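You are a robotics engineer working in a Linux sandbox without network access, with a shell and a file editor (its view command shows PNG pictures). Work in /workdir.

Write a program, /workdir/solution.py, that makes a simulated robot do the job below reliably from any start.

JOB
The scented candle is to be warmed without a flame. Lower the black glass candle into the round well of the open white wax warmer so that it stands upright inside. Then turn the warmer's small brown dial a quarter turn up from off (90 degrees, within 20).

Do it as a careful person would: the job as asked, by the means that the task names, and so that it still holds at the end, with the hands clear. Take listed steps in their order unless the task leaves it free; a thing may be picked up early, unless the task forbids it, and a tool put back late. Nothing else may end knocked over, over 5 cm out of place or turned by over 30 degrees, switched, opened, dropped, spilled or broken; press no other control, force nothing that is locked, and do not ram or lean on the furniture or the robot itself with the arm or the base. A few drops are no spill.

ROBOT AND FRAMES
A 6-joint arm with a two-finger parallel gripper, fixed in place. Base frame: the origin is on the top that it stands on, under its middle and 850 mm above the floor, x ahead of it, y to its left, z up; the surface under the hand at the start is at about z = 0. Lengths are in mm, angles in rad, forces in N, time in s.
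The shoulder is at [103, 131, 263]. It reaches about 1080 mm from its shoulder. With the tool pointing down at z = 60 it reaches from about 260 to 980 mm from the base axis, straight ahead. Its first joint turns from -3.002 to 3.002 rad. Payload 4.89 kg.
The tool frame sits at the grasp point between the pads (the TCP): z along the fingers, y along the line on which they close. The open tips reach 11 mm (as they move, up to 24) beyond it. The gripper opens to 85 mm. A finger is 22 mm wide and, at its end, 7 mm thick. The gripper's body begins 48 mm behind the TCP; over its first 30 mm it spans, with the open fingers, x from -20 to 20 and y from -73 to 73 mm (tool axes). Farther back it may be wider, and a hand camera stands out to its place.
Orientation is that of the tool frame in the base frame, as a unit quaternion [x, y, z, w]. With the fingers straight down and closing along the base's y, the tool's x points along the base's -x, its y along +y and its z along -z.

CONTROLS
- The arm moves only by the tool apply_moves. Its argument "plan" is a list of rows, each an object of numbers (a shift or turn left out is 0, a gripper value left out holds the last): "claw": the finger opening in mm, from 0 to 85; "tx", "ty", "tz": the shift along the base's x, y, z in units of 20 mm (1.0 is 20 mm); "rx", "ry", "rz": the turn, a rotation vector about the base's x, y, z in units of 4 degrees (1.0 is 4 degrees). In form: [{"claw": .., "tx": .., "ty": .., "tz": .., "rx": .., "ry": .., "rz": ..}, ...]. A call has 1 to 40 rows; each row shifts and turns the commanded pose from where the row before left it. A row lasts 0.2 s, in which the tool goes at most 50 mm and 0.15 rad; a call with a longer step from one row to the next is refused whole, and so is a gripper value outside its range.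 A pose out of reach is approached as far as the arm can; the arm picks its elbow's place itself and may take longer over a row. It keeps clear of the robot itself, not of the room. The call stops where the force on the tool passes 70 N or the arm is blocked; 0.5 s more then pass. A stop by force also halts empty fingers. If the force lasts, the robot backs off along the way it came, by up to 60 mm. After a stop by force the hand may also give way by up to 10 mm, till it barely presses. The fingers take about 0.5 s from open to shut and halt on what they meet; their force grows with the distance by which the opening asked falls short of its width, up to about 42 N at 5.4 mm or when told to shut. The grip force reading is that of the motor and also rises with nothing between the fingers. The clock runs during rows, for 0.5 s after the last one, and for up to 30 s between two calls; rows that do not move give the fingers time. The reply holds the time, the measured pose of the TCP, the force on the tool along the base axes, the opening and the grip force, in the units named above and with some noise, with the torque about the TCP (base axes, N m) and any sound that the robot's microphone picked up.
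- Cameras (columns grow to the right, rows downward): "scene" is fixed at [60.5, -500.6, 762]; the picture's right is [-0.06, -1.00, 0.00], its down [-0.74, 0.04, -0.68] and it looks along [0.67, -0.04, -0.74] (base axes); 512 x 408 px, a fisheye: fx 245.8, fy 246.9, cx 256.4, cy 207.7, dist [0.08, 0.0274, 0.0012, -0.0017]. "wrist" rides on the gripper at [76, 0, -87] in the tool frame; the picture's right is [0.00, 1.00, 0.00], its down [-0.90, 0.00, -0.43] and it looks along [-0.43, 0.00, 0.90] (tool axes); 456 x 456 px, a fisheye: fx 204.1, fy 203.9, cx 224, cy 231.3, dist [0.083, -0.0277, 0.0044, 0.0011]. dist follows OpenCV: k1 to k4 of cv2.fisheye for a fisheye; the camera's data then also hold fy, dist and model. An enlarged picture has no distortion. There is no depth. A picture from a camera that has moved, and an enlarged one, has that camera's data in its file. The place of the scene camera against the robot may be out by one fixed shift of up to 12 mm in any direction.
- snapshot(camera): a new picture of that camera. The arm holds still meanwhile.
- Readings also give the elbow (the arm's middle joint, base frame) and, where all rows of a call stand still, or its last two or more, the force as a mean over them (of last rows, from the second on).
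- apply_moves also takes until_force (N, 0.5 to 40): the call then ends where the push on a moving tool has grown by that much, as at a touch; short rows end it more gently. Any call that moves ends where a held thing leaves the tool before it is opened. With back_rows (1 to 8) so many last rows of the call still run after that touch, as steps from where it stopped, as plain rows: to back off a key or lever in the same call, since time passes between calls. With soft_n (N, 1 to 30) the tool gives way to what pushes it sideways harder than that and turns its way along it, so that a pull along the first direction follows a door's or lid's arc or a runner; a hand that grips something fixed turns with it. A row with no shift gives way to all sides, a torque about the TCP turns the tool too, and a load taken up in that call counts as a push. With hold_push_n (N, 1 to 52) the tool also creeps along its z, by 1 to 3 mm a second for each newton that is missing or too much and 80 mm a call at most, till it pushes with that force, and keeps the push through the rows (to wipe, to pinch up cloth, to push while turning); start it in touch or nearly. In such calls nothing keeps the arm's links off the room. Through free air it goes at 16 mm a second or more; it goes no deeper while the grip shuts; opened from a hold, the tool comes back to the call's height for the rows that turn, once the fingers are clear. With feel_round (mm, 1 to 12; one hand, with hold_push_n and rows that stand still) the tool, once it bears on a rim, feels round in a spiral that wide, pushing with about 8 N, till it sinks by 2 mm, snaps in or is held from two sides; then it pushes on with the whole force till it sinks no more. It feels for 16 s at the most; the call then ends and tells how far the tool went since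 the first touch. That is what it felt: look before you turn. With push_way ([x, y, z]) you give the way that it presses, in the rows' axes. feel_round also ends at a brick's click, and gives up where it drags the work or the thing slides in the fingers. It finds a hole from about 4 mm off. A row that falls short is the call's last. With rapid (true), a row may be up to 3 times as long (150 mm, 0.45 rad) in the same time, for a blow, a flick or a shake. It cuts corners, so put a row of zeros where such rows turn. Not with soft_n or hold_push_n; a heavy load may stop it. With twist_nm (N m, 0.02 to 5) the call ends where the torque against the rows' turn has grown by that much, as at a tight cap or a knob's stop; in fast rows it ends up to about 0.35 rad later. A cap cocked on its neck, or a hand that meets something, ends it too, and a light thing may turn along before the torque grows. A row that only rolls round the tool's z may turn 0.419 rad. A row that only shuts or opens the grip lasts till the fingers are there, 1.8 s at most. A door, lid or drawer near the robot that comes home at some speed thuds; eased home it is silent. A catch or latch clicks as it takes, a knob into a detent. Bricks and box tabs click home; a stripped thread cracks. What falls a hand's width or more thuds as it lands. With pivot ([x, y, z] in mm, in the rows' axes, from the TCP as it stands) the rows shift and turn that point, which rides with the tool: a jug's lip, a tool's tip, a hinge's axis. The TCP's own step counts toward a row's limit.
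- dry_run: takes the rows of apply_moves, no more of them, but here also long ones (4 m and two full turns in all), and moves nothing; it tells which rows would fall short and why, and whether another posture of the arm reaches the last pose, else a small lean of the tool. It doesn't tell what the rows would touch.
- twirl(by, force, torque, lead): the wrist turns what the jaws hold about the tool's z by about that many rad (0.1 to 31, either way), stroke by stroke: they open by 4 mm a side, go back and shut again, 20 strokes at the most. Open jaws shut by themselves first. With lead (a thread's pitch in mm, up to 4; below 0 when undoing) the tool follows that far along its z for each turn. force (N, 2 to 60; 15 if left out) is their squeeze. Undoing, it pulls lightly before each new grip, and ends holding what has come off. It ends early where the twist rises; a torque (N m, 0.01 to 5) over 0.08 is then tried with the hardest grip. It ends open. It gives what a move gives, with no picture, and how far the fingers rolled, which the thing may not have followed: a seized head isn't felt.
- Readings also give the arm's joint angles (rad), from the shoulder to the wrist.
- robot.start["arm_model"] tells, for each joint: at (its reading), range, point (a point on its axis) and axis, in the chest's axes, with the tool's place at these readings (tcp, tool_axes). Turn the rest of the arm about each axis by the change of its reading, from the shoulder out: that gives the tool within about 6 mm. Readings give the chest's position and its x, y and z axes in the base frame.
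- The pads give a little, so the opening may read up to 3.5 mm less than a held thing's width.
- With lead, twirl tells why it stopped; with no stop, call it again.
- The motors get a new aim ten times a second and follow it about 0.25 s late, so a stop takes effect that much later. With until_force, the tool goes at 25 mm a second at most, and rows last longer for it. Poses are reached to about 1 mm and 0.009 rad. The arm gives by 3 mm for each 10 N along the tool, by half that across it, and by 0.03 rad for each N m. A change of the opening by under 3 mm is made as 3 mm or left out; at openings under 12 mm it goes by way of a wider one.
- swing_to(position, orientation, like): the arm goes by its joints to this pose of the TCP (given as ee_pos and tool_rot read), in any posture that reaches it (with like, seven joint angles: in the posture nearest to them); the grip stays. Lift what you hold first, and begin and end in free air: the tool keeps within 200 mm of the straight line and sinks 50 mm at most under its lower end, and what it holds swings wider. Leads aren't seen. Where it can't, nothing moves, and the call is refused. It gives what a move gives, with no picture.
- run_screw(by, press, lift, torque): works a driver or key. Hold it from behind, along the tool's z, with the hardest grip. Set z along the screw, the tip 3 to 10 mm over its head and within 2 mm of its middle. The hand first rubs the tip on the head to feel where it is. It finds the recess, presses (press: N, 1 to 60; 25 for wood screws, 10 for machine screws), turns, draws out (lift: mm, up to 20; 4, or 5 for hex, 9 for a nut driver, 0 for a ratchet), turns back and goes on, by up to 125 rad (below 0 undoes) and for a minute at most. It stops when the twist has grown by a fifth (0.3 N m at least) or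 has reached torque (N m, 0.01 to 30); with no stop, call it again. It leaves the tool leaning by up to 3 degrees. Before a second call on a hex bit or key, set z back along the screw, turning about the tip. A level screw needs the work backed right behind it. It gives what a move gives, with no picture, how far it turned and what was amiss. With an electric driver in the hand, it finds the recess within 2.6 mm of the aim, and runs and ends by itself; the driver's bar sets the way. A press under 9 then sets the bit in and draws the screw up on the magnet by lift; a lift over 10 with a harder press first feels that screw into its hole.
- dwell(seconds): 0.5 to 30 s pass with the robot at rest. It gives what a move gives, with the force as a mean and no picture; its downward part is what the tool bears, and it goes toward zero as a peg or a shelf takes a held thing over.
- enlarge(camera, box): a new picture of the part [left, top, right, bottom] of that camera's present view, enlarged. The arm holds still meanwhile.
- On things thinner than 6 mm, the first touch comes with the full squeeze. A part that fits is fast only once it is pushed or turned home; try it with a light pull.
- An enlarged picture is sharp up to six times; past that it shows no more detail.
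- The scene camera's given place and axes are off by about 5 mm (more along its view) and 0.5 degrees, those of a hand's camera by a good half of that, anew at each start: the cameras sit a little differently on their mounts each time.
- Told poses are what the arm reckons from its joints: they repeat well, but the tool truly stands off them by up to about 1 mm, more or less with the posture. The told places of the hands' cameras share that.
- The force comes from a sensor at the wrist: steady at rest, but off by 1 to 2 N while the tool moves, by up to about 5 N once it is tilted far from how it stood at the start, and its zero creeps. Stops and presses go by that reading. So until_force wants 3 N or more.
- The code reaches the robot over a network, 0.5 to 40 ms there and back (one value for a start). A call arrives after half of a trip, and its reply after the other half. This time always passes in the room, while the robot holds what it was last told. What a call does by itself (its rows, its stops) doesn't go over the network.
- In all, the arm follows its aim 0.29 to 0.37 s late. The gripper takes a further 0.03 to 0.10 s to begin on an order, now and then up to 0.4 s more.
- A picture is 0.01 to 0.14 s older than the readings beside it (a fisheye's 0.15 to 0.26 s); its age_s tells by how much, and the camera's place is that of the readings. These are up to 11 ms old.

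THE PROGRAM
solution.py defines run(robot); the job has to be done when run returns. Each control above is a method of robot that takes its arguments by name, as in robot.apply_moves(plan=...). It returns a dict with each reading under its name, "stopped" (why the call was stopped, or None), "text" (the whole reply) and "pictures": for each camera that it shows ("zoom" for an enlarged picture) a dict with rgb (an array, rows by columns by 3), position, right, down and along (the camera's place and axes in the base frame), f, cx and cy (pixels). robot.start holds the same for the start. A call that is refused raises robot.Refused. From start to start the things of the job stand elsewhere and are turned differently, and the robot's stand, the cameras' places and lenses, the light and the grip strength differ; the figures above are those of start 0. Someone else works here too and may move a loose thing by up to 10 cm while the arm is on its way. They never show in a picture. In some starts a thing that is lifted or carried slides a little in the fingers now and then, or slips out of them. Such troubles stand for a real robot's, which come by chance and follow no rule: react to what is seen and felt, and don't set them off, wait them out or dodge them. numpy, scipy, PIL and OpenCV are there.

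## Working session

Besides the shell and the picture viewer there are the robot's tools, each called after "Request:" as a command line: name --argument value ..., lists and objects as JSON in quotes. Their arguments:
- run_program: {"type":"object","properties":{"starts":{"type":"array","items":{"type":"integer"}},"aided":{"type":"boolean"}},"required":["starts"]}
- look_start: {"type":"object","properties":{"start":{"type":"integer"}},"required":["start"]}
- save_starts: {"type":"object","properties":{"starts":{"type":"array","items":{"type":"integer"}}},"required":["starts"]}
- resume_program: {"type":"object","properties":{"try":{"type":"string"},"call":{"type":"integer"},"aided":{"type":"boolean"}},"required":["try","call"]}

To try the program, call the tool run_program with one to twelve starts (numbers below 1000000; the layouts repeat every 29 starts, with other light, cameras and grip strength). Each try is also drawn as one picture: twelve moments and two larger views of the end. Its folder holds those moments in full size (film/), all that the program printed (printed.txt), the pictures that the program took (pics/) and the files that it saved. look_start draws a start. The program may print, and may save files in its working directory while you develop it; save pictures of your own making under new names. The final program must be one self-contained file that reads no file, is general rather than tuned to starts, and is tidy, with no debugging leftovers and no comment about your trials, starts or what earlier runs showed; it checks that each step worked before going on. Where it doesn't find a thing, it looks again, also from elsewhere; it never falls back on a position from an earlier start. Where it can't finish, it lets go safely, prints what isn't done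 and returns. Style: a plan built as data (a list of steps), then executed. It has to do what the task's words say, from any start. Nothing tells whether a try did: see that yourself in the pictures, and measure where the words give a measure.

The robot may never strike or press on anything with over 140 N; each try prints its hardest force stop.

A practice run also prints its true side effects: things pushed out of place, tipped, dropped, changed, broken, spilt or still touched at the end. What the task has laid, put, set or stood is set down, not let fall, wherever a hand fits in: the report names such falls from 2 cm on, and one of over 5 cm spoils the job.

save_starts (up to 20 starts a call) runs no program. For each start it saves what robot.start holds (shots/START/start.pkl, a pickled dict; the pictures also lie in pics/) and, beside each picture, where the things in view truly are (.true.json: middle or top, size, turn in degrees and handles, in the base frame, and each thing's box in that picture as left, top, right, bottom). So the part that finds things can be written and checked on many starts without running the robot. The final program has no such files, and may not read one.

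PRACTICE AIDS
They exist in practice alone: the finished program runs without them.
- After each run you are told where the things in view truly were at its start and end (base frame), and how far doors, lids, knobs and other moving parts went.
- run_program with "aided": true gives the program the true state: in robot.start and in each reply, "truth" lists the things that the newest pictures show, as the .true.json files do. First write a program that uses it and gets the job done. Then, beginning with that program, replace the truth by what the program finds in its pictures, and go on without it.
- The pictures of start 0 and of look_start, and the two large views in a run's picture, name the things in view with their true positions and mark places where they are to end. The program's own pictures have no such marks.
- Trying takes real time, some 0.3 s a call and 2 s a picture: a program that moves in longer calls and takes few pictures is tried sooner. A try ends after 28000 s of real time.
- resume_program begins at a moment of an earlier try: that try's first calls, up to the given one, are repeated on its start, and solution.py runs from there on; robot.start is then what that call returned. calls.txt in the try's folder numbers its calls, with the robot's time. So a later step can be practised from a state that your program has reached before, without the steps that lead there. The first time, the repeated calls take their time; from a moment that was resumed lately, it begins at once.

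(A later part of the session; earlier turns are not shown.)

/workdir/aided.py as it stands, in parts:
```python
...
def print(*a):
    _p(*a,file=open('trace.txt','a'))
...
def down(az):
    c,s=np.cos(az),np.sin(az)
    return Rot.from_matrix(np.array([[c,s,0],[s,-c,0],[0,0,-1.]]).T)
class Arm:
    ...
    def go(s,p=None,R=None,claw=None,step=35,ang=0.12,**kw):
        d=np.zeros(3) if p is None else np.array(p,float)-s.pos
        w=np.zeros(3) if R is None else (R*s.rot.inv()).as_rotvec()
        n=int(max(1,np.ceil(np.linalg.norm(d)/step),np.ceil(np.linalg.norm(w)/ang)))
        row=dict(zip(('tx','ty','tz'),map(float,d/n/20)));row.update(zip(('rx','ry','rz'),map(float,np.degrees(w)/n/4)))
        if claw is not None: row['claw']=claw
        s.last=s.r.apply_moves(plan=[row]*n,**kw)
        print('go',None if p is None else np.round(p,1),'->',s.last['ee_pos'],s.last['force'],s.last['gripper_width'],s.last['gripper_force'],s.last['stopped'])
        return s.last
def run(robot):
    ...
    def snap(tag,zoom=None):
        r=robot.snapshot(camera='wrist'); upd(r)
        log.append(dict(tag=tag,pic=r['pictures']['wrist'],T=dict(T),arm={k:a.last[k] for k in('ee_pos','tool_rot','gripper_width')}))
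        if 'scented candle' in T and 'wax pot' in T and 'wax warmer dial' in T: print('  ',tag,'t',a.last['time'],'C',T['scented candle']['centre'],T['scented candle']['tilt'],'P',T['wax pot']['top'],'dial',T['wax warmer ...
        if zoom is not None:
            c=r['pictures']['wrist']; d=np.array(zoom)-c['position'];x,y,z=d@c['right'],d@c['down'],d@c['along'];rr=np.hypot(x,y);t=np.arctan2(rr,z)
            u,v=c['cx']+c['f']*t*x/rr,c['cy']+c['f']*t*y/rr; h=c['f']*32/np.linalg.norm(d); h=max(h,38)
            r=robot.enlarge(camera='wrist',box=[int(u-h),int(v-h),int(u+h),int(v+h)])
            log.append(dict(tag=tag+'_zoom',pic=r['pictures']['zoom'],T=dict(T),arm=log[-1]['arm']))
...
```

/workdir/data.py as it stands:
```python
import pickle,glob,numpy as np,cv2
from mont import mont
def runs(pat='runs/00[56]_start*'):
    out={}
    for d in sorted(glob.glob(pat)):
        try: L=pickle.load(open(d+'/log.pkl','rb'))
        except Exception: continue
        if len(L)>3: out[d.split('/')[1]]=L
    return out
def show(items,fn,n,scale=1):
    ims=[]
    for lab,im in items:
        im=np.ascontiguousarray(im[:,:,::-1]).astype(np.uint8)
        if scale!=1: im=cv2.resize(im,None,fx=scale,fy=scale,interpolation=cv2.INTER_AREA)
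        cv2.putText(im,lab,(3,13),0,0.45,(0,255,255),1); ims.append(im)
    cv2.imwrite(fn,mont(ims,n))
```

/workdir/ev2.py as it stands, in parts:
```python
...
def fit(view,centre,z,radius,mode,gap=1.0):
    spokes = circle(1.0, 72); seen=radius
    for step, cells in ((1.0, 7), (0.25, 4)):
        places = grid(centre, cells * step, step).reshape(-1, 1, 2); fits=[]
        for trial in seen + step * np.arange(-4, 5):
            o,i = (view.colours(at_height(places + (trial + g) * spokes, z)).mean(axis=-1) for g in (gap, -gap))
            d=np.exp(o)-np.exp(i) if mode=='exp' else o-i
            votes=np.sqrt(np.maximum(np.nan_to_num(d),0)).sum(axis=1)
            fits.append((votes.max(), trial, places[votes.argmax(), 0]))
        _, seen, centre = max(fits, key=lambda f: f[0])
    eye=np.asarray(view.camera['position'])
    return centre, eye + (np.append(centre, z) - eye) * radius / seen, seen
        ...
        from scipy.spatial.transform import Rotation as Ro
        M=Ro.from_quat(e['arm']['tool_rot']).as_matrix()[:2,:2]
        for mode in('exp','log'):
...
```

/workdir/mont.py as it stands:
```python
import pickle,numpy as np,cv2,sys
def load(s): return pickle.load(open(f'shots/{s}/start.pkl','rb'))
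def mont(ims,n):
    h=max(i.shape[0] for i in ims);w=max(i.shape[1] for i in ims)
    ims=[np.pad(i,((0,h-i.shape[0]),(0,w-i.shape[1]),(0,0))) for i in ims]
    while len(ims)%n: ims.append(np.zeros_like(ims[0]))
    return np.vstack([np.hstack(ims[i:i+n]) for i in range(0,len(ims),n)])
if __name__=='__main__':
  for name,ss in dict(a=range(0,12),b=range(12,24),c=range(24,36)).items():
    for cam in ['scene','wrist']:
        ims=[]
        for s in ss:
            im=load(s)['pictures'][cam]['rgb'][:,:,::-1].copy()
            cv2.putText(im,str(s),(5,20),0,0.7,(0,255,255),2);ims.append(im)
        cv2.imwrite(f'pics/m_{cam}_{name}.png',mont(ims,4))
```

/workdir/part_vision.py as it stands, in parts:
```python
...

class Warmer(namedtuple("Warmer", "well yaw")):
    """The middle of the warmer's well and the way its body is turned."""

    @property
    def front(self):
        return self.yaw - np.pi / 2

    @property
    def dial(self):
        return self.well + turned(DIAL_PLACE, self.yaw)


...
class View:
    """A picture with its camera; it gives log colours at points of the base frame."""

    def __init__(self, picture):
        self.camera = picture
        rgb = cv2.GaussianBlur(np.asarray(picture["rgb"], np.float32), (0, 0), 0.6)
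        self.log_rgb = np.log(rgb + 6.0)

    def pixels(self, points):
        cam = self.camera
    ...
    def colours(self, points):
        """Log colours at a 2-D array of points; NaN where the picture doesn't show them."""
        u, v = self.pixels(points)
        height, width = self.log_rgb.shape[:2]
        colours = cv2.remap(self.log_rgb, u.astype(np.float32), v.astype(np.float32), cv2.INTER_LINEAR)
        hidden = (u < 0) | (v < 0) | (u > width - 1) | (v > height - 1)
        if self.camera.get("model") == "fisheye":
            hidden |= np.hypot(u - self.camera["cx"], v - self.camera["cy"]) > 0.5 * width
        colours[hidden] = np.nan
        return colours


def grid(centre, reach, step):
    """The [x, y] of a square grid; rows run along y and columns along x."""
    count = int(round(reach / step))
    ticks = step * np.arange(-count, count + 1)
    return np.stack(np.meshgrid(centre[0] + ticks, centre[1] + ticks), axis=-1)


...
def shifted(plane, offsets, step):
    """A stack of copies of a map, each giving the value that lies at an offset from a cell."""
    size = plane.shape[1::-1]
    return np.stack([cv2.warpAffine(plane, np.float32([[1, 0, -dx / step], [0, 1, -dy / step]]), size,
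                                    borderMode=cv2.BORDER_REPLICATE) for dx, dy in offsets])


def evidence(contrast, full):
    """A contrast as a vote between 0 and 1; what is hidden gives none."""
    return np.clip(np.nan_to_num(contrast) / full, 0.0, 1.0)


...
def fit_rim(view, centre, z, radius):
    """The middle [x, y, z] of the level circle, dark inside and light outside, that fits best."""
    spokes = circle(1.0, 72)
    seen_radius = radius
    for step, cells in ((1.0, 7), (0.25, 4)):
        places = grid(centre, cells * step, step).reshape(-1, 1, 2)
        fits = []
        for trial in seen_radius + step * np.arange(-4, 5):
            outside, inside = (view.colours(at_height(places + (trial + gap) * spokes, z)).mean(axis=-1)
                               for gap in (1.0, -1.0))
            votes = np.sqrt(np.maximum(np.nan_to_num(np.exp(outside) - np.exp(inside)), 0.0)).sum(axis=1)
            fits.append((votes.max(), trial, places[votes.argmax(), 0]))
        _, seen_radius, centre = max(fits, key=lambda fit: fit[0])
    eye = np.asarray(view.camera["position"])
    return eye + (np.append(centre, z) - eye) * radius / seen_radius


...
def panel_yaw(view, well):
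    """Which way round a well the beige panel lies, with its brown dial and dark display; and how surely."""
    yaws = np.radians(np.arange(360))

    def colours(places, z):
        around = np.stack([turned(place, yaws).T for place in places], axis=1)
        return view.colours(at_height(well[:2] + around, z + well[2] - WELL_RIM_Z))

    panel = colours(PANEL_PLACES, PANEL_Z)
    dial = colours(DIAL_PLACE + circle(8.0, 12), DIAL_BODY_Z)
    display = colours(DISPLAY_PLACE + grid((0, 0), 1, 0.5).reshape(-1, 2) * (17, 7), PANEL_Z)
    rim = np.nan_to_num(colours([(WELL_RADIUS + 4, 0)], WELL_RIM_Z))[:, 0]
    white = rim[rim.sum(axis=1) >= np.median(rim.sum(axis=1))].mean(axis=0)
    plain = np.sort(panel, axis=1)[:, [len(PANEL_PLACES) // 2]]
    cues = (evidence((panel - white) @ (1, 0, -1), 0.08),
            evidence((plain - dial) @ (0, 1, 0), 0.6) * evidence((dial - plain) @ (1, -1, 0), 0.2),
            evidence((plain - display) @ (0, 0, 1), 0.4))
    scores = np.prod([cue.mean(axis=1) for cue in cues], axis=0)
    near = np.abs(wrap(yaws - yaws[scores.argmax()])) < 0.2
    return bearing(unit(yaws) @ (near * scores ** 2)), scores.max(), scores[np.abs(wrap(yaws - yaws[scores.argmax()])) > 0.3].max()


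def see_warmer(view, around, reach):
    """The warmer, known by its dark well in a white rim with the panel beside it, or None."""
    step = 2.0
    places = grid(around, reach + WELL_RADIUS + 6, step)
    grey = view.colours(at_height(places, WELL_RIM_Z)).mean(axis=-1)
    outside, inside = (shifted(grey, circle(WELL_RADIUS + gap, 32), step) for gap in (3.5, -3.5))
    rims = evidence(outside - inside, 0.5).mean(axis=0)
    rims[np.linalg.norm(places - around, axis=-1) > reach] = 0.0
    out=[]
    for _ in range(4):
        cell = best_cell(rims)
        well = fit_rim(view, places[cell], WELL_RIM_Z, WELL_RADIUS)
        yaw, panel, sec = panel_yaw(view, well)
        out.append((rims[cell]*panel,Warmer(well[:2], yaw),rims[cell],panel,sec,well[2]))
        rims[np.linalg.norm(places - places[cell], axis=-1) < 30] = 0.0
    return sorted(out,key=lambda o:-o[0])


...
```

```bash
cd /workdir; for d in runs/00[56]_start*; do grep -E "^go .* (155\.|110\.)\]" $d/trace.txt | sed 's/^go [^>]*>//' | cut -c1-150 | tr '\n' '|'; echo; done | cut -c1-200; tail -14 runs/006_start8/trace.txt | cut -c1-260
```

```text
 [735.0, -99.3, 155.7] [-0.8, -0.4, -2.1] 71.0 29.6 None| [735.1, -99.1, 122.1] [-0.6, -0.1, -1.4] 71.0 29.4 stopped in row 9: the force on the tool changed by as much as was asked; the commanded pose


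 [744.2, -155.9, 155.0] [-0.2, 0.2, -2.7] 70.9 35.4 None| [744.3, -155.9, 122.5] [-0.3, 0.5, -1.6] 70.9 34.4 stopped in row 10: the force on the tool changed by as much as was asked; the commanded pos
 [772.2, -163.2, 154.8] [-0.7, 0.7, -2.5] 70.8 43.4 None| [772.2, -164.0, 122.7] [-0.4, 0.6, -1.4] 70.8 43.8 stopped in row 9: the force on the tool changed by as much as was asked; the commanded pose
 [818.6, -200.5, 155.6] [0.2, -1.1, -1.7] 71.3 34.7 None| [819.1, -199.4, 123.0] [-0.1, -0.8, -2.4] 71.3 34.1 stopped in row 10: the force on the tool changed by as much as was asked; the commanded po
 [769.0, -191.3, 154.8] [-0.4, 0.3, -2.8] 70.8 33.4 None| [770.1, -191.1, 122.3] [-0.1, 0.0, -2.4] 70.8 33.3 stopped in row 9: the force on the tool changed by as much as was asked; the commanded pose
 [710.6, -115.2, 155.7] [0.8, -0.4, -2.3] 70.8 41.7 None| [711.1, -116.1, 122.5] [0.5, 0.2, -1.2] 70.8 41.4 stopped in row 10: the force on the tool changed by as much as was asked; the commanded pose
 [826.8, -210.4, 155.0] [-0.4, 0.4, -2.5] 70.6 31.7 None| [826.8, -209.8, 122.0] [-0.1, 0.3, -1.6] 70.6 31.9 stopped in row 10: the force on the tool changed by as much as was asked; the commanded pos
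 [805.7, -169.1, 155.0] [0.2, -0.1, -2.3] 70.8 28.7 None| [805.8, -169.1, 122.9] [0.6, -0.2, -1.7] 70.8 29.0 stopped in row 10: the force on the tool changed by as much as was asked; the commanded pos

 [802.5, -199.0, 155.3] [-0.1, -0.1, -2.0] 70.4 29.9 None| [803.8, -197.8, 127.5] [0.0, 0.1, -2.5] 70.4 30.4 stopped in row 9: the force on the tool changed by as much as was asked; the commanded pose
   after t 31.5 C [804.0, -198.0, 99.0] 0 P [803.0, -198.0, 60.0] dial 0.0
go [ 727. -274.  180.] -> [727.2, -274.7, 179.2] [-0.1, 0.1, 0.0] 85.2 0.1 None
go [ 727. -274.  115.] -> [727.1, -273.7, 114.9] [-0.4, -0.4, 0.2] 17.2 0.0 None
   dial t 33.9 C [804.0, -198.0, 99.0] 0 P [803.0, -198.0, 60.0] dial 0.0
go [ 727. -274.   85.] -> [727.7, -274.2, 94.0] [0.1, 0.2, 0.5] 17.2 0.1 stopped in row 10: the force on the tool changed by as much as was asked; the commanded pose now lies on the row's line, as far along as the tool got
go None -> [727.7, -274.1, 94.9] [-0.1, -0.3, 1.6] 6.0 31.1 None
   dgrip t 37.4 C [804.0, -198.0, 99.0] 0 P [803.0, -198.0, 60.0] dial -0.0
go None -> [727.4, -274.1, 94.8] [-0.5, -0.8, 3.4] 6.0 31.2 None
[0.09, 0.0, 0.02]
go None -> [727.2, -273.9, 94.4] [0.3, -0.1, 0.2] 15.9 0.1 None
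go [ 727. -274.  115.] -> [726.4, -273.6, 114.4] [0.2, 0.4, -0.8] 15.9 0.1 None
   turned t 43.8 C [804.0, -198.0, 99.0] 0 P [803.0, -198.0, 60.0] dial 90.0
go [ 727. -274.  200.] -> [727.7, -273.7, 200.3] [0.3, 0.2, -0.3] 15.9 0.0 None
   turned200 t 45.0 C [804.0, -198.0, 99.0] 0 P [803.0, -198.0, 60.0] dial 90.0grep: runs/005_start1/trace.txt: No such file or directory
grep: runs/005_start15/trace.txt: No such file or directory
grep: runs/005_start17/trace.txt: No such file or directory
grep: runs/005_start2/trace.txt: No such file or directory
grep: runs/005_start21/trace.txt: No such file or directory
grep: runs/005_start26/trace.txt: No such file or directory
```

```bash
cd /workdir; cat > solution.py <<'EOF'
"""Stand the scented candle in the wax warmer's well, then turn the dial a quarter turn up from off.

Everything is found with the wrist camera: a picture is laid out flat on the level plane in which
a feature lies (the candle's rim, the well's rim, the dial's pointer) and searched there for a
shape of known size. Lengths are in mm and angles in rad, in the base frame.
"""
from collections import namedtuple
from contextlib import suppress
from dataclasses import dataclass

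import cv2
import numpy as np
from scipy.spatial.transform import Rotation

QUARTER_TURN = np.pi / 2

# The things. Places on the warmer are in its own frame: origin in the well, y toward the lid.
CANDLE_RADIUS = 36.0
CANDLE_HEIGHT = 78.0
WELL_RADIUS = 57.3
WELL_RIM_Z = 98.0
WELL_FLOOR_Z = 60.0
DIAL_PLACE = np.array([28.0, -103.0])
DISPLAY_PLACE = np.array([-32.0, -103.0])
PANEL_PLACES = np.array([(-50, -84), (-50, -121), (-25, -121), (0, -121), (0, -103), (0, -86), (50, -121), (50, -84)])
PANEL_Z = 44.0
DIAL_BODY_Z = 62.0
DIAL_TOP_Z = 72.0
RIDGE_WIDTH = 6.0
POINTER_RADIUS = 9.0
DIAL_TOLERANCE = np.radians(10)

# Heights of the TCP.
TRAVEL_Z = 265.0  # the fingers pass over the warmer's lid and the wrist under the shelf
HOVER_Z = 200.0
CANDLE_VIEW_Z = 100.0
GRIP_Z = 62.0
DIAL_VIEW_Z = 120.0
DIAL_GRIP_Z = 94.0

# The hand. A stride is the length of one row of a move.
FULL_OPENING = 85.0
FINGER_PLAY = 11.0
WRIST_RANGE = 2.7
FREE_STRIDE = 35.0
CARRY_STRIDE = 18.0
FEEL_STRIDE = 4.0
TURN_STRIDE = 0.1
ROWS_PER_CALL = 40

# The search: places from which the bench is looked over, with the camera toward the wall.
LOOKOUTS = ((650, -255), (435, -270), (550, -465), (270, -180), (480, -85), (325, -385), (380, 60))
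LOOKOUT_HEADING = np.radians(225)
FAR_REACH = 350.0
NEAR_REACH = 130.0
MOST_TROUBLES = 10


class Trouble(Exception):
    """A step has not worked."""


def unit(angle):
    return np.array([np.cos(angle), np.sin(angle)])


def bearing(vector):
    return float(np.arctan2(vector[1], vector[0]))


def wrap(angle):
    return (angle + np.pi) % (2 * np.pi) - np.pi


def turned(vector, angle):
    c, s = np.cos(angle), np.sin(angle)
    return np.array([c * vector[0] - s * vector[1], s * vector[0] + c * vector[1]])


def distance(a, b):
    return float(np.hypot(a[0] - b[0], a[1] - b[1]))


class Warmer(namedtuple("Warmer", "well yaw")):
    """The middle of the warmer's well and the way its body is turned."""

    @property
    def front(self):
        return self.yaw - QUARTER_TURN

    @property
    def dial(self):
        return self.well + turned(DIAL_PLACE, self.yaw)

    @property
    def porch(self):
        """A place on the robot's side from which the well is seen and reached, clear of the lid."""
        return min((self.well + turned((side, -60.0), self.yaw) for side in (-150.0, 150.0)), key=np.linalg.norm)

    def pointer(self, setting):
        """The way the pointer shows with the dial turned up, clockwise, by this much from off."""
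        return self.yaw + QUARTER_TURN - setting


# ---------------------------------------------------------------- seeing

class View:
    """A picture with its camera; it gives log colours at points of the base frame."""

    def __init__(self, picture):
        self.camera = picture
        rgb = cv2.GaussianBlur(np.asarray(picture["rgb"], np.float32), (0, 0), 0.6)
        self.log_rgb = np.log(rgb + 6.0)

    def pixels(self, points):
        cam = self.camera
        rays = np.asarray(points, float) - cam["position"]
        x, y, z = (rays @ np.asarray(cam[axis]) for axis in ("right", "down", "along"))
        if cam.get("model") == "fisheye":
            off_axis = np.hypot(x, y) + 1e-9
            angle = np.minimum(np.arctan2(off_axis, z), 1.5)
            scale = angle * np.polyval([*cam["dist"][::-1], 1.0], angle ** 2) / off_axis
        else:
            scale = 1.0 / np.maximum(z, 1e-3)
        return cam["cx"] + cam["f"] * x * scale, cam["cy"] + cam.get("fy", cam["f"]) * y * scale

    def colours(self, points):
        """Log colours at a 2-D array of points; NaN where the picture doesn't show them."""
        u, v = self.pixels(points)
        height, width = self.log_rgb.shape[:2]
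        colours = cv2.remap(self.log_rgb, u.astype(np.float32), v.astype(np.float32), cv2.INTER_LINEAR)
        hidden = (u < 0) | (v < 0) | (u > width - 1) | (v > height - 1)
        if self.camera.get("model") == "fisheye":
            hidden |= np.hypot(u - self.camera["cx"], v - self.camera["cy"]) > 0.5 * width
        colours[hidden] = np.nan
        return colours


def grid(centre, reach, step):
    """The [x, y] of a square grid; rows run along y and columns along x."""
    count = int(round(reach / step))
    ticks = step * np.arange(-count, count + 1)
    return np.stack(np.meshgrid(centre[0] + ticks, centre[1] + ticks), axis=-1)


def at_height(places, z):
    return np.concatenate([places, np.full(places.shape[:-1] + (1,), float(z))], axis=-1)


def circle(radius, count):
    return radius * unit(np.arange(count) * 2 * np.pi / count).T


def shifted(plane, offsets, step):
    """A stack of copies of a map, each giving the value that lies at an offset from a cell."""
    size = plane.shape[1::-1]
    return np.stack([cv2.warpAffine(plane, np.float32([[1, 0, -dx / step], [0, 1, -dy / step]]), size,
                                    borderMode=cv2.BORDER_REPLICATE) for dx, dy in offsets])


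def evidence(contrast, full):
    """A contrast as a vote between 0 and 1; what is hidden gives none."""
    return np.clip(np.nan_to_num(contrast) / full, 0.0, 1.0)


def best_cell(scores):
    return np.unravel_index(np.argmax(scores), scores.shape)


def fit_rim(view, centre, z, radius):
    """The middle [x, y, z] of the level circle, dark inside and light outside, that fits best."""
    spokes = circle(1.0, 72)
    seen_radius = radius
    for step, cells in ((1.0, 7), (0.25, 4)):
        places = grid(centre, cells * step, step).reshape(-1, 1, 2)
        fits = []
        for size in seen_radius + step * np.arange(-4, 5):
            outside, inside = (view.colours(at_height(places + (size + gap) * spokes, z)).mean(axis=-1)
                               for gap in (1.0, -1.0))
            votes = np.sqrt(evidence(outside - inside, 4.0)).sum(axis=1)
            fits.append((votes.max(), size, places[votes.argmax(), 0]))
        _, seen_radius, centre = max(fits, key=lambda fit: fit[0])
    eye = np.asarray(view.camera["position"])
    return eye + (np.append(centre, z) - eye) * radius / seen_radius


def see_candle(view, around, reach, foot_z=0.0):
    """The place of an upright candle, known as a black ring round pale wax, or None."""
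    step, rim_z = 2.0, foot_z + CANDLE_HEIGHT
    places = grid(around, reach + CANDLE_RADIUS + 10, step)
    grey = view.colours(at_height(places, rim_z)).mean(axis=-1)
    rim = np.min([shifted(grey, circle(CANDLE_RADIUS - inset, 24), step) for inset in (0.0, 2.0, 4.0)], axis=0)
    wax = np.sort(shifted(grey, circle(11.0, 8), step), axis=0)[3]
    outside = shifted(grey, circle(CANDLE_RADIUS + 6, 24), step)
    scores = evidence(wax - rim, 0.8).mean(axis=0) ** 3 * evidence(outside - rim, 0.8).mean(axis=0)
    scores[np.linalg.norm(places - around, axis=-1) > reach] = 0.0
    cell = best_cell(scores)
    if scores[cell] < 0.42:
        return None
    return fit_rim(view, places[cell], rim_z, CANDLE_RADIUS)[:2]


def panel_yaw(view, well):
    """Which way round a well the beige panel lies, with its brown dial and dark display; and how surely."""
    yaws = np.radians(np.arange(360))

    def colours(places, z):
        around = np.stack([turned(place, yaws).T for place in places], axis=1)
        return view.colours(at_height(well[:2] + around, z + well[2] - WELL_RIM_Z))

    panel = colours(PANEL_PLACES, PANEL_Z)
    dial = colours(DIAL_PLACE + circle(8.0, 12), DIAL_BODY_Z)
    display = colours(DISPLAY_PLACE + grid((0, 0), 1, 0.5).reshape(-1, 2) * (17, 7), PANEL_Z)
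    rim = np.nan_to_num(colours([(WELL_RADIUS + 4, 0)], WELL_RIM_Z))[:, 0]
    white = rim[rim.sum(axis=1) >= np.median(rim.sum(axis=1))].mean(axis=0)
    plain = np.sort(panel, axis=1)[:, [len(PANEL_PLACES) // 2]]
    cues = (evidence((panel - white) @ (1, 0, -1), 0.08),
            evidence((plain - dial) @ (0, 1, 0), 0.6) * evidence((dial - plain) @ (1, -1, 0), 0.2),
            evidence((plain - display) @ (0, 0, 1), 0.4))
    scores = np.prod([cue.mean(axis=1) for cue in cues], axis=0)
    near_best = np.abs(wrap(yaws - yaws[scores.argmax()])) < 0.2
    return bearing(unit(yaws) @ (near_best * scores ** 2)), scores.max()


def see_warmer(view, around, reach):
    """The warmer, known by its dark well in a white rim with the panel beside it, or None."""
    step = 2.0
    places = grid(around, reach + WELL_RADIUS + 6, step)
    grey = view.colours(at_height(places, WELL_RIM_Z)).mean(axis=-1)
    outside, inside = (shifted(grey, circle(WELL_RADIUS + gap, 32), step) for gap in (3.5, -3.5))
    scores = evidence(outside - inside, 0.5).mean(axis=0)
    scores[np.linalg.norm(places - around, axis=-1) > reach] = 0.0
    while scores.max() > 0.53:
        place = places[best_cell(scores)]
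        well = fit_rim(view, place, WELL_RIM_Z, WELL_RADIUS)
        yaw, certainty = panel_yaw(view, well)
        if certainty > 0.35:
            return Warmer(well[:2], yaw)
        scores[np.linalg.norm(places - place, axis=-1) < 40] = 0.0
    return None


def see_dial(view, warmer):
    """The dial's axis and how far it is turned up, from its thin red pointer, or None."""
    step = 0.25
    places = grid(warmer.dial, 30.0, step)
    red, green, blue = np.moveaxis(view.colours(at_height(places, DIAL_TOP_Z)), -1, 0)
    redness = np.nan_to_num(red + blue - 2 * green)
    patch = grid((0.0, 0.0), 6.0, step)
    best_score, best = 0.15, None
    for setting in np.radians(np.arange(-30, 140, 2)):
        way = unit(warmer.pointer(setting))
        along, across = np.abs(patch @ way), np.abs(patch @ turned(way, QUARTER_TURN))
        length = np.clip((4.3 - along) / step, 0, 1)
        bar = length * np.clip((1.1 - across) / step, 0, 1)
        flanks = length * np.clip((0.9 - np.abs(across - 2.1)) / step, 0, 1)
        scores = cv2.filter2D(redness, -1, (bar / bar.sum() - flanks / flanks.sum()).astype(np.float32))
        axes = places - POINTER_RADIUS * way
        scores[np.linalg.norm(axes - warmer.dial, axis=-1) > 15.0] = 0.0
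        cell = best_cell(scores)
        if scores[cell] > best_score:
            best_score, best = scores[cell], (axes[cell], setting)
    return best


def open_side(view, candle):
    """A vector from the candle away from the things near it, the longer the more crowded it stands."""
    step = 2.0
    places = grid(candle, 150.0, step)
    colours = cv2.GaussianBlur(view.colours(at_height(places, 0.0)), (0, 0), 0.7)
    edges = np.hypot(*np.gradient(colours, axis=(0, 1))).max(axis=-1)
    offsets = places - candle
    span = np.linalg.norm(offsets, axis=-1)
    clutter = evidence(edges - 0.06, 0.08) * ((span > 65) & (span < 150))
    return -np.tensordot(clutter / np.maximum(span, 1) ** 2, offsets, 2)


# ---------------------------------------------------------------- moving

class Arm:
    """The robot with its fingers pointing down. Its heading is the tool's x, the side with the camera."""

    def __init__(self, robot):
        self.robot = robot
        self.reading = robot.start

    @property
    def position(self):
        return np.array(self.reading["ee_pos"], float)

    @property
    def rotation(self):
        return Rotation.from_quat(self.reading["tool_rot"])

    @property
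    def heading(self):
        return bearing(self.rotation.apply([1.0, 0.0, 0.0]))

    @property
    def opening(self):
        return self.reading["gripper_width"]

    @property
    def holds_candle(self):
        return abs(self.opening - 2 * CANDLE_RADIUS) < 6.0

    def call(self, control, **arguments):
        try:
            return getattr(self.robot, control)(**arguments)
        except self.robot.Refused as refusal:
            raise Trouble(f"{control} was refused: {refusal}") from refusal

    def follow(self, rows, **guard):
        """Run rows; return why they were stopped, or None."""
        for first in range(0, len(rows), ROWS_PER_CALL):
            self.reading = self.call("apply_moves", plan=rows[first:first + ROWS_PER_CALL], **guard)
            if self.reading["stopped"]:
                return self.reading["stopped"]
        return None

    def rows_to(self, goal, turn, stride):
        """Rows that ease along a straight line to a goal, turning on the way, and then let the arm settle."""
        shift = goal - self.position
        count = int(np.ceil(max(np.linalg.norm(shift) / stride, abs(turn) / TURN_STRIDE))) + 2
        pace = np.array([min(row + 1, count - row, 3) for row in range(count)] + [0, 0])
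        rows, rotation, heading = [], self.rotation, self.heading
        for share in pace / pace.sum():
            heading += share * turn
            upright = Rotation.from_euler("xz", (np.pi, heading))
            steps = (*share * shift / 20.0, *np.degrees((upright * rotation.inv()).as_rotvec()) / 4.0)
            rows.append(dict(zip(("tx", "ty", "tz", "rx", "ry", "rz"), map(float, steps))))
            rotation = upright
        return rows

    def turn_toward(self, heading, goal):
        """The turn that comes nearest to a heading at a goal within the range of the wrist."""
        wrist = self.reading["joint angles"][-1] + wrap(bearing(goal) - bearing(self.position))
        return wrist - np.clip(wrap(wrist + self.heading - heading), -WRIST_RANGE, WRIST_RANGE)

    def move(self, place=None, z=None, heading=None):
        """Move through free air; what isn't given stays as it is."""
        here, laden = self.position, self.holds_candle
        goal = np.append(here[:2] if place is None else place, here[2] if z is None else z)
        turn = 0.0 if heading is None else self.turn_toward(heading, goal)
        stop = self.follow(self.rows_to(goal, turn, CARRY_STRIDE if laden else FREE_STRIDE))
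        if laden and not self.holds_candle:
            raise Trouble("the candle has slipped out of the fingers")
        if stop or np.linalg.norm(self.position - goal) > 8.0:
            raise Trouble(stop or "the hand has not reached its place")

    def feel_down(self, z, force=5.0):
        """Go down slowly to a height; return whether something stopped the hand before it."""
        rows = self.rows_to(np.append(self.position[:2], z), 0.0, FEEL_STRIDE)
        return self.follow(rows, until_force=force) is not None

    def grip(self, opening):
        self.follow([{"claw": float(opening)}])

    def look(self):
        return View(self.call("snapshot", camera="wrist")["pictures"]["wrist"])

    def look_closely(self, point):
        view, half = self.look(), 46
        height, width = view.log_rgb.shape[:2]
        u, v = np.clip(view.pixels(point), half, (width - half, height - half)).astype(int).tolist()
        box = [u - half, v - half, u + half, v + half]
        return View(self.call("enlarge", camera="wrist", box=box)["pictures"]["zoom"])


# ---------------------------------------------------------------- the steps

@dataclass
class Job:
    """The arm and what has been found out so far."""
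    arm: Arm
    warmer: Warmer = None
    candle: np.ndarray = None
    grip_heading: float = 0.0
    blocked_grips: int = 0
    dial: np.ndarray = None
    setting: float = 0.0


def sightings(arm, see):
    """What `see` finds from where the hand is, and then from one lookout after another."""
    for place, heading in [(arm.position[:2], None)] + [(lookout, LOOKOUT_HEADING) for lookout in LOOKOUTS]:
        arm.move(place, TRAVEL_Z, heading)
        found = see(arm.look(), place, FAR_REACH)
        if found is not None:
            yield found


def find_warmer(job):
    arm = job.arm
    for guess in sightings(arm, see_warmer):
        arm.move(guess.porch, heading=guess.front)
        warmer = see_warmer(arm.look(), guess.well, NEAR_REACH)
        if warmer is not None:
            job.warmer = warmer
            return
    raise Trouble("the warmer was not seen from any lookout")


def find_candle(job):
    """Find the candle and choose a heading that keeps the fingers and the camera off its neighbours."""
    arm = job.arm
    for guess in sightings(arm, see_candle):
        arm.move(guess, heading=LOOKOUT_HEADING)
        view = arm.look()
        candle = see_candle(view, guess, NEAR_REACH)
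        if candle is not None:
            side = open_side(view, candle) + 4.0 * unit(bearing(candle - job.warmer.well))
            job.candle = candle
            job.grip_heading = bearing(side) + (0.0, -0.7, 0.7)[job.blocked_grips % 3]
            return
    raise Trouble("the candle was not seen standing on the bench from any lookout")


def reach_down(job, z):
    if job.arm.feel_down(z):
        job.blocked_grips += 1
        raise Trouble("something is in the way of the fingers")


def grip_candle(job):
    arm = job.arm
    arm.move(job.candle, heading=job.grip_heading)
    arm.move(z=HOVER_Z)
    reach_down(job, CANDLE_VIEW_Z)
    for leeway in (12.0, 3.0):
        candle = see_candle(arm.look(), job.candle, NEAR_REACH)
        if candle is None or distance(candle, job.candle) > leeway:
            raise Trouble("the candle is no longer where it was seen")
        job.candle = candle
        arm.move(candle)
    reach_down(job, GRIP_Z)
    arm.grip(0.0)
    if not arm.holds_candle:
        raise Trouble("the fingers have not closed on the candle")


def look_again_at_warmer(job):
    """Take the warmer's place anew; return by how much it differs from the last one."""
    warmer = see_warmer(job.arm.look(), job.warmer.well, NEAR_REACH)
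    if warmer is None:
        raise Trouble("the warmer is no longer where it was seen")
    job.warmer, before = warmer, job.warmer
    return distance(warmer.well, before.well)


def carry_candle(job):
    arm = job.arm
    arm.move(z=TRAVEL_Z)
    arm.move(job.warmer.porch, heading=job.warmer.front)
    if look_again_at_warmer(job) > 20.0:
        arm.move(job.warmer.porch, heading=job.warmer.front)
    arm.move(job.warmer.well)
    arm.move(z=HOVER_Z)
    if look_again_at_warmer(job) > 20.0:
        raise Trouble("the warmer has moved")
    arm.move(job.warmer.well)


def lower_until_borne(arm, floor_z):
    """Lower the candle until it is stopped twice at one height: a slide in the fingers feels like a touch."""
    while arm.holds_candle:
        before = arm.position[2]
        if not arm.feel_down(floor_z + GRIP_Z - 12.0):
            return False
        if before - arm.position[2] < 3.0:
            return arm.holds_candle
    return False


def stand_candle(job):
    arm = job.arm
    if not lower_until_borne(arm, WELL_FLOOR_Z) or arm.position[2] > WELL_FLOOR_Z + GRIP_Z + 25.0:
        raise Trouble("the candle has not come down on the floor of the well")
    arm.grip(FULL_OPENING)
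    arm.move(z=HOVER_Z)


def candle_is_in_well(job):
    arm, warmer = job.arm, job.warmer
    if distance(arm.position, warmer.well) > 20.0:
        arm.move(warmer.porch, heading=warmer.front)
        arm.move(warmer.well)
    arm.move(z=HOVER_Z)
    return see_candle(arm.look(), warmer.well, 18.0, WELL_FLOOR_Z) is not None


def check_candle(job):
    if not candle_is_in_well(job):
        find_warmer(job)
        if not candle_is_in_well(job):
            raise Trouble("the candle is not seen standing in the well")


def read_dial(job):
    sighting = see_dial(job.arm.look_closely([*job.warmer.dial, DIAL_TOP_Z]), job.warmer)
    if sighting is None:
        raise Trouble("the dial's pointer is not seen")
    return sighting


def find_dial(job):
    """Look at the dial from two headings: the camera's own error turns with the hand and so drops out."""
    arm, warmer = job.arm, job.warmer
    arm.move(warmer.dial)
    arm.move(heading=warmer.front - QUARTER_TURN)
    arm.grip(RIDGE_WIDTH + FINGER_PLAY)
    arm.move(z=DIAL_VIEW_Z)
    side_heading, (from_side, _) = arm.heading, read_dial(job)
    arm.move(heading=warmer.front)
    from_front, job.setting = read_dial(job)
    half_turn = wrap(arm.heading - side_heading) / 2
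    job.dial = (from_front + from_side + turned(from_front - from_side, QUARTER_TURN) / np.tan(half_turn)) / 2


def turn_dial(job):
    arm, warmer = job.arm, job.warmer
    arm.move(job.dial, heading=warmer.pointer(job.setting) + np.pi)
    if not arm.feel_down(DIAL_GRIP_Z - 8.0, force=3.5) or arm.position[2] > DIAL_GRIP_Z + 6.0:
        raise Trouble("the fingers have not come down on the dial")
    arm.grip(0.0)
    if abs(arm.opening - RIDGE_WIDTH) > 2.5:
        raise Trouble("the fingers have not closed on the dial's ridge")
    arm.move(heading=warmer.pointer(QUARTER_TURN) + np.pi)
    arm.grip(RIDGE_WIDTH + FINGER_PLAY)
    arm.move(z=DIAL_VIEW_Z)


def check_dial(job):
    _, job.setting = read_dial(job)
    if abs(job.setting - QUARTER_TURN) > DIAL_TOLERANCE:
        raise Trouble(f"the dial stands at {np.degrees(job.setting):.0f} degrees")


def withdraw(job):
    job.arm.move(z=TRAVEL_Z)
    job.arm.grip(FULL_OPENING)


def let_go(job):
    """Put the candle back if it is still in the hand, free the fingers and rise."""
    arm = job.arm
    with suppress(Trouble):
        if arm.holds_candle and distance(arm.position, job.candle) > 20.0:
            arm.move(z=TRAVEL_Z)
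            arm.move(job.warmer.porch)
            arm.move(job.candle, heading=job.grip_heading)
    with suppress(Trouble):
        lower_until_borne(arm, 0.0)
        arm.grip(min(arm.opening + FINGER_PLAY, FULL_OPENING))
        withdraw(job)


# ---------------------------------------------------------------- the plan

Step = namedtuple("Step", "aim action retry_from")

PLAN = [
    Step("find the warmer", find_warmer, find_warmer),
    Step("find the candle", find_candle, find_candle),
    Step("grip the candle", grip_candle, find_candle),
    Step("carry the candle over the well", carry_candle, find_warmer),
    Step("stand the candle in the well", stand_candle, check_candle),
    Step("see the candle upright in the well", check_candle, find_candle),
    Step("find the dial", find_dial, check_candle),
    Step("turn the dial a quarter turn up", turn_dial, check_candle),
    Step("see the dial at a quarter turn", check_dial, check_candle),
    Step("take the hand clear", withdraw, withdraw),
]


def run(robot):
    job = Job(Arm(robot))
    actions = [step.action for step in PLAN]
    index = troubles = 0
    while index < len(PLAN):
        step = PLAN[index]
        try:
            step.action(job)
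            index += 1
        except Trouble as trouble:
            print(f"Could not {step.aim}: {trouble}.")
            let_go(job)
            troubles += 1
            if troubles == MOST_TROUBLES:
                print("Not done: " + "; ".join(left.aim for left in PLAN[index:]) + ".")
                return
            index = actions.index(step.retry_from)
    print(f"Done: the candle stands in the well and the dial is seen at {np.degrees(job.setting):.0f} degrees.")
EOF
cat > ev3.py <<'EOF'
from data import *
import solution as S
from solution import *
import collections,time
R=runs()
res=collections.defaultdict(list)
np.set_printoptions(precision=1,suppress=True,linewidth=200)
rng=np.random.default_rng(0)
t0=time.time()
for k,L in R.items():
    TT={}
    for e in L[::-1]: TT.update(e['T'])
    for e in L:
        T={**TT,**e['T']};v=View(e['pic']);tag=e['tag'];C=np.array(T['scented candle']['centre'])[:2];P=np.array(T['wax pot']['top'])[:2];yaw=np.radians(T['wax pot']['yaw'])
        ee=np.array(e['arm']['ee_pos'])[:2]
        if tag in('L2','L1','W','c260','c200','c100','c200b','lost2','after'):
            c=see_candle(v,ee,350 if tag[0] in'LW' else 130) if tag!='after' else see_candle(v,P,18,60)
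            res['C '+tag].append(None if c is None else (distance(c,C),))
        if tag=='near':
            res['C empty'].append(see_candle(v,P,18,60))
        if tag in('L1','L2','W','near','Wc','over','after','c260'):
            w=see_warmer(v,ee,350 if tag[0] in 'LWc' else 130)
            res['W '+tag].append(None if w is None else (distance(w.well,P),np.degrees(wrap(w.yaw-yaw))))
        if tag in('dial_zoom','turned_zoom'):
            D=np.array(T['wax warmer dial']['centre'])[:2]
            w=Warmer(P+7*unit(rng.uniform(0,7)),yaw)
            t=time.time();s=see_dial(v,w)
            res['D '+tag].append(None if s is None else (distance(s[0],D),np.degrees(s[1])-T['wax warmer dial']['now'],time.time()-t))
for k,v in res.items():
    n=sum(x is None for x in v); v=np.array([x for x in v if x is not None])
    print(k,'none',n,'ok',len(v),*(('min',v.min(0),'med',np.median(v,0),'max',v.max(0)) if len(v) else ()))
print(time.time()-t0)
print(Rotation.from_euler("xz",(np.pi,np.pi)).as_quat(), Rotation.from_euler("xz",(np.pi,1.0)).as_matrix())
EOF
python ev3.py
```

```text
C L2 none 1 ok 16 min [0.2] med [3.7] max [6.]
W L2 none 14 ok 3 min [9.3 0.1] med [15.9  0.6] max [17.3  2.4]
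C L1 none 11 ok 6 min [1.3] med [3.3] max [4.2]
W L1 none 0 ok 17 min [ 1.  -1.1] med [ 2.6 -0.4] max [6.8 1.8]
C W none 6 ok 11 min [1.7] med [2.8] max [6.8]
W W none 0 ok 17 min [ 1.  -2.4] med [ 2.4 -0.7] max [6.7 1. ]
C empty none 17 ok 0
W near none 0 ok 17 min [ 0.6 -1.4] med [ 2.7 -0.3] max [5.3 0.2]
C c260 none 0 ok 17 min [0.3] med [2.2] max [4.9]
W c260 none 15 ok 2 min [3.2 1.5] med [6.5 2.1] max [9.8 2.7]
C c200 none 0 ok 17 min [0.3] med [2.5] max [5.8]
C c100 none 2 ok 25 min [0.3] med [2.5] max [49.5]
W Wc none 7 ok 7 min [ 1.1 -1.9] med [ 2.4 -1. ] max [6.9 0.8]
W over none 0 ok 14 min [ 0.8 -1.1] med [2.7 0.1] max [5.1 0.6]
C after none 0 ok 14 min [1.3] med [3.8] max [6.7]
W after none 0 ok 14 min [ 0.3 -2.8] med [2.6 0. ] max [4.5 1.1]
D dial_zoom none 0 ok 14 min [ 0.5 -2.   0.5] med [1.5 0.  0.5] max [4.1 2.  0.5]
D turned_zoom none 0 ok 14 min [ 0.3 -0.4  0.5] med [1.7 0.  0.5] max [4.2 2.4 0.5]
C c200b none 0 ok 10 min [0.7] med [3.1] max [5.6]
C lost2 none 0 ok 3 min [0.1] med [0.8] max [3.7]
30.548919916152954
[0. 1. 0. 0.] [[ 0.5  0.8  0. ]
 [ 0.8 -0.5 -0. ]
 [ 0.   0.  -1. ]]
```

Request:
run_program --starts '[100,101,102]'

```text
start 100: the program ran to its end; ended at 115 s after 64 calls; force stops 0; side effects: none; picture: runs/007_start100/film.png
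truly, at the start (base frame, mm): scented candle middle [254.0, -385.0, 39.0], turned -162.0 degrees; wax pot top [764.0, -164.0, 60.0], turned -47.0 degrees; wax warmer dial middle [707.0, -255.0, 61.0], turned to 0.0 degrees (shut 0.0, open 180.0); nail lamp sixty second button middle [619.0, -64.0, 98.0], slid to -0.0 (shut 0.0, open 4.0); nail lamp thirty second button middle [579.0, -25.0, 98.0], slid to -0.0 (shut 0.0, open 4.0); wax warmer lid middle [818.0, -114.0, 172.0], turned to 88.0 degrees (shut 0.0, open 88.0); nail lamp middle [619.0, -25.0, 48.0], turned -45.0 degrees; nail lamp plug middle [812.0, 62.0, 150.0], turned -45.0 degrees; day cream jar middle [686.0, 26.0, 624.0], turned -45.0 degrees; clay mask tube middle [627.0, 66.0, 660.0], turned 141.0 degrees; uv steriliser plug middle [642.0, 232.0, 150.0], turned -45.0 degrees; night cream jar middle [734.0, 75.0, 624.0], turned -47.0 degrees; serum bottle middle [658.0, 100.0, 655.0], turned -132.0 degrees; toothpaste tube middle [725.0, -30.0, 675.0], turned -50.0 degrees; serum bottle middle [757.0, 3.0, 655.0], turned -41.0 degrees; uv steriliser start button middle [445.0, 50.0, 43.0], slid to -0.0 (shut 0.0, open 4.0)
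truly, at the end (base frame, mm): scented candle middle [765.0, -166.0, 99.0], turned -135.0 degrees; wax warmer dial middle [707.0, -255.0, 61.0], turned to 90.0 degrees (shut 0.0, open 180.0); brush soap bottle pump middle [706.0, -419.0, 171.0], slid to -0.0 (shut 0.0, open 13.0); wax warmer lid middle [817.0, -114.0, 172.0], turned to 88.0 degrees (shut 0.0, open 88.0); wax warmer middle [742.0, -185.0, 49.0], turned -47.0 degrees; brush soap bottle middle [711.0, -414.0, 73.0], turned -45.0 degrees; make-up brush middle [790.0, -440.0, 82.0], turned -45.0 degrees; make-up brush middle [830.0, -429.0, 82.0], turned -45.0 degrees; nail lamp sixty second button middle [619.0, -64.0, 98.0], slid to -0.0 (shut 0.0, open 4.0); soaking cup middle [658.0, -375.0, 35.0], turned -45.0 degrees; mouth guard middle [594.0, -276.0, 10.0], turned -45.0 degrees; make-up brush middle [819.0, -469.0, 82.0], turned -45.0 degrees; mouth guard dish middle [576.0, -293.0, 6.0], turned -45.0 degrees; cleaning tablet middle [575.0, -337.0, 7.0], turned -45.0 degrees; nail polish bottle middle [520.0, -237.0, 38.0], turned -25.0 degrees; cleaning tablet middle [554.0, -316.0, 7.0], turned -45.0 degrees
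truly, parts that move: wax warmer dial turns from 0 (shut) to 180 (open) degrees: 0 at the start, 0 to 90 on the way, 90 at the end; nail lamp sixty second button slides from 0 (shut) to 4 (open) mm: -0 at the start, -0 to -0 on the way, -0 at the end; nail lamp thirty second button slides from 0 (shut) to 4 (open) mm: -0 at the start, -0 to -0 on the way, -0 at the end; wax warmer lid turns from 0 (shut) to 88 (open) degrees: 88 at the start, 88 to 88 on the way, 88 at the end; uv steriliser start button slides from 0 (shut) to 4 (open) mm: -0 at the start, -0 to -0 on the way, -0 at the end; brush soap bottle pump slides from 0 (shut) to 13 (open) mm: -0 at the start, -0 to -0 on the way, -0 at the end
Could not grip the candle: the candle is no longer where it was seen.
Done: the candle stands in the well and the dial is seen at 90 degrees.

start 101: the program ran to its end; ended at 114 s after 64 calls; force stops 0; side effects: none; picture: runs/007_start101/film.png
truly, at the start (base frame, mm): scented candle middle [308.0, -270.0, 39.0], turned 132.0 degrees; wax pot top [726.0, -126.0, 60.0], turned -29.0 degrees; wax warmer dial middle [700.0, -230.0, 61.0], turned to 0.0 degrees (shut 0.0, open 180.0); nail lamp sixty second button middle [548.0, 7.0, 98.0], slid to -0.0 (shut 0.0, open 4.0); nail lamp thirty second button middle [508.0, 46.0, 98.0], slid to -0.0 (shut 0.0, open 4.0); nail polish bottle middle [424.0, -141.0, 38.0], turned -35.0 degrees; nail polish bottle middle [400.0, -117.0, 38.0], turned -45.0 degrees; nail polish bottle middle [378.0, -95.0, 38.0], turned -25.0 degrees; nail polish bottle middle [449.0, -166.0, 38.0], turned -25.0 degrees; nail polish bottle middle [354.0, -71.0, 38.0], turned -35.0 degrees; nail tip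 stand middle [474.0, -92.0, 17.0], turned -45.0 degrees; nail polish bottle middle [329.0, -46.0, 38.0], turned -45.0 degrees; nail tip stand middle [403.0, -21.0, 17.0], turned -45.0 degrees; cleaning tablet middle [462.0, -224.0, 7.0], turned -45.0 degrees; nail lamp middle [548.0, 46.0, 48.0], turned -45.0 degrees; brush soap bottle pump middle [635.0, -348.0, 171.0], slid to -0.0 (shut 0.0, open 13.0)
truly, at the end (base frame, mm): scented candle middle [727.0, -128.0, 99.0], turned 166.0 degrees; wax pot top [727.0, -127.0, 60.0], turned -29.0 degrees; wax warmer dial middle [701.0, -230.0, 61.0], turned to 90.2 degrees (shut 0.0, open 180.0); brush soap bottle pump middle [635.0, -348.0, 171.0], slid to -0.0 (shut 0.0, open 13.0); wax warmer lid middle [762.0, -63.0, 172.0], turned to 87.9 degrees (shut 0.0, open 88.0); make-up brush middle [720.0, -369.0, 82.0], turned -45.0 degrees; make-up brush middle [759.0, -358.0, 82.0], turned -45.0 degrees; brush soap bottle middle [640.0, -343.0, 73.0], turned -45.0 degrees; make-up brush middle [749.0, -398.0, 82.0], turned -45.0 degrees; wax warmer middle [712.0, -153.0, 49.0], turned -29.0 degrees; brush pot middle [743.0, -374.0, 43.0], turned -45.0 degrees; soaking cup middle [587.0, -304.0, 35.0], turned -45.0 degrees; brush washer start button middle [845.0, -303.0, 37.0], slid to -0.0 (shut 0.0, open 4.0); brush washer middle [862.0, -255.0, 63.0], turned -45.0 degrees; wax warmer plug middle [911.0, -36.0, 150.0], turned -45.0 degrees; rinsing cup middle [619.0, -392.0, 30.0], turned -45.0 degrees
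truly, parts that move: wax warmer dial turns from 0 (shut) to 180 (open) degrees: 0 at the start, 0 to 90.2 on the way, 90.2 at the end; nail lamp sixty second button slides from 0 (shut) to 4 (open) mm: -0 at the start, -0 to -0 on the way, -0 at the end; nail lamp thirty second button slides from 0 (shut) to 4 (open) mm: -0 at the start, -0 to -0 on the way, -0 at the end; brush soap bottle pump slides from 0 (shut) to 13 (open) mm: -0 at the start, -0 to -0 on the way, -0 at the end; wax warmer lid turns from 0 (shut) to 88 (open) degrees: 88 at the start, 87.9 to 88 on the way, 87.9 at the end; brush washer start button slides from 0 (shut) to 4 (open) mm: -0 at the start, -0 to -0 on the way, -0 at the end
Could not grip the candle: the candle is no longer where it was seen.
Done: the candle stands in the well and the dial is seen at 90 degrees.

start 102: the program ran to its end; ended at 139 s after 78 calls; force stops 0; side effects: none; picture: runs/007_start102/film.png
truly, at the start (base frame, mm): scented candle middle [544.0, -442.0, 39.0], turned 144.0 degrees; wax pot top [771.0, -134.0, 60.0], turned -45.0 degrees; wax warmer dial middle [718.0, -227.0, 61.0], turned to 0.0 degrees (shut 0.0, open 180.0); brush soap bottle pump middle [670.0, -383.0, 171.0], slid to -0.0 (shut 0.0, open 13.0); nail polish bottle middle [484.0, -201.0, 38.0], turned -25.0 degrees; nail polish bottle middle [460.0, -177.0, 38.0], turned -35.0 degrees; nail polish bottle middle [435.0, -152.0, 38.0], turned -45.0 degrees; cleaning tablet middle [497.0, -259.0, 7.0], turned -45.0 degrees; nail polish bottle middle [414.0, -131.0, 38.0], turned -25.0 degrees; cleaning tablet middle [518.0, -281.0, 7.0], turned -45.0 degrees; nail polish bottle middle [389.0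, -106.0, 38.0], turned -35.0 degrees; cleaning tablet middle [540.0, -302.0, 7.0], turned -45.0 degrees; mouth guard dish middle [541.0, -258.0, 6.0], turned -45.0 degrees; nail polish bottle middle [364.0, -81.0, 38.0], turned -45.0 degrees; mouth guard middle [559.0, -240.0, 10.0], turned -45.0 degrees; soaking cup middle [622.0, -339.0, 35.0], turned -45.0 degrees
truly, at the end (base frame, mm): scented candle middle [770.0, -133.0, 99.0], turned 139.0 degrees; wax pot top [770.0, -135.0, 60.0], turned -45.0 degrees; wax warmer dial middle [718.0, -227.0, 61.0], turned to 89.7 degrees (shut 0.0, open 180.0); brush soap bottle pump middle [670.0, -383.0, 171.0], slid to -0.0 (shut 0.0, open 13.0); wax warmer lid middle [822.0, -83.0, 172.0], turned to 88.0 degrees (shut 0.0, open 88.0); make-up brush middle [755.0, -404.0, 82.0], turned -45.0 degrees; wax warmer middle [749.0, -156.0, 49.0], turned -45.0 degrees; make-up brush middle [795.0, -393.0, 82.0], turned -45.0 degrees; brush soap bottle middle [675.0, -378.0, 73.0], turned -45.0 degrees; make-up brush middle [784.0, -433.0, 82.0], turned -45.0 degrees; soaking cup middle [622.0, -339.0, 35.0], turned -45.0 degrees; nail lamp sixty second button middle [583.0, -29.0, 98.0], slid to -0.0 (shut 0.0, open 4.0); wax warmer plug middle [946.0, -72.0, 150.0], turned -45.0 degrees; brush pot middle [778.0, -410.0, 43.0], turned -45.0 degrees; mouth guard middle [559.0, -240.0, 10.0], turned -45.0 degrees; brush washer start button middle [881.0, -338.0, 37.0], slid to -0.0 (shut 0.0, open 4.0)
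truly, parts that move: wax warmer dial turns from 0 (shut) to 180 (open) degrees: 0 at the start, 0 to 89.7 on the way, 89.7 at the end; brush soap bottle pump slides from 0 (shut) to 13 (open) mm: -0 at the start, -0 to -0 on the way, -0 at the end; wax warmer lid turns from 0 (shut) to 88 (open) degrees: 88 at the start, 88 to 88 on the way, 88 at the end; nail lamp sixty second button slides from 0 (shut) to 4 (open) mm: -0 at the start, -0 to -0 on the way, -0 at the end; nail lamp thirty second button slides from 0 (shut) to 4 (open) mm: -0 at the start, -0 to -0 on the way, -0 at the end; top bench drawer slides from 0 (shut) to 400 (open) mm: 0 at the start, 0 to 0 on the way, 0 at the end; brush washer start button slides from 0 (shut) to 4 (open) mm: -0 at the start, -0 to -0 on the way, -0 at the end
Could not carry the candle over the well: the candle has slipped out of the fingers.
Done: the candle stands in the well and the dial is seen at 90 degrees.
```

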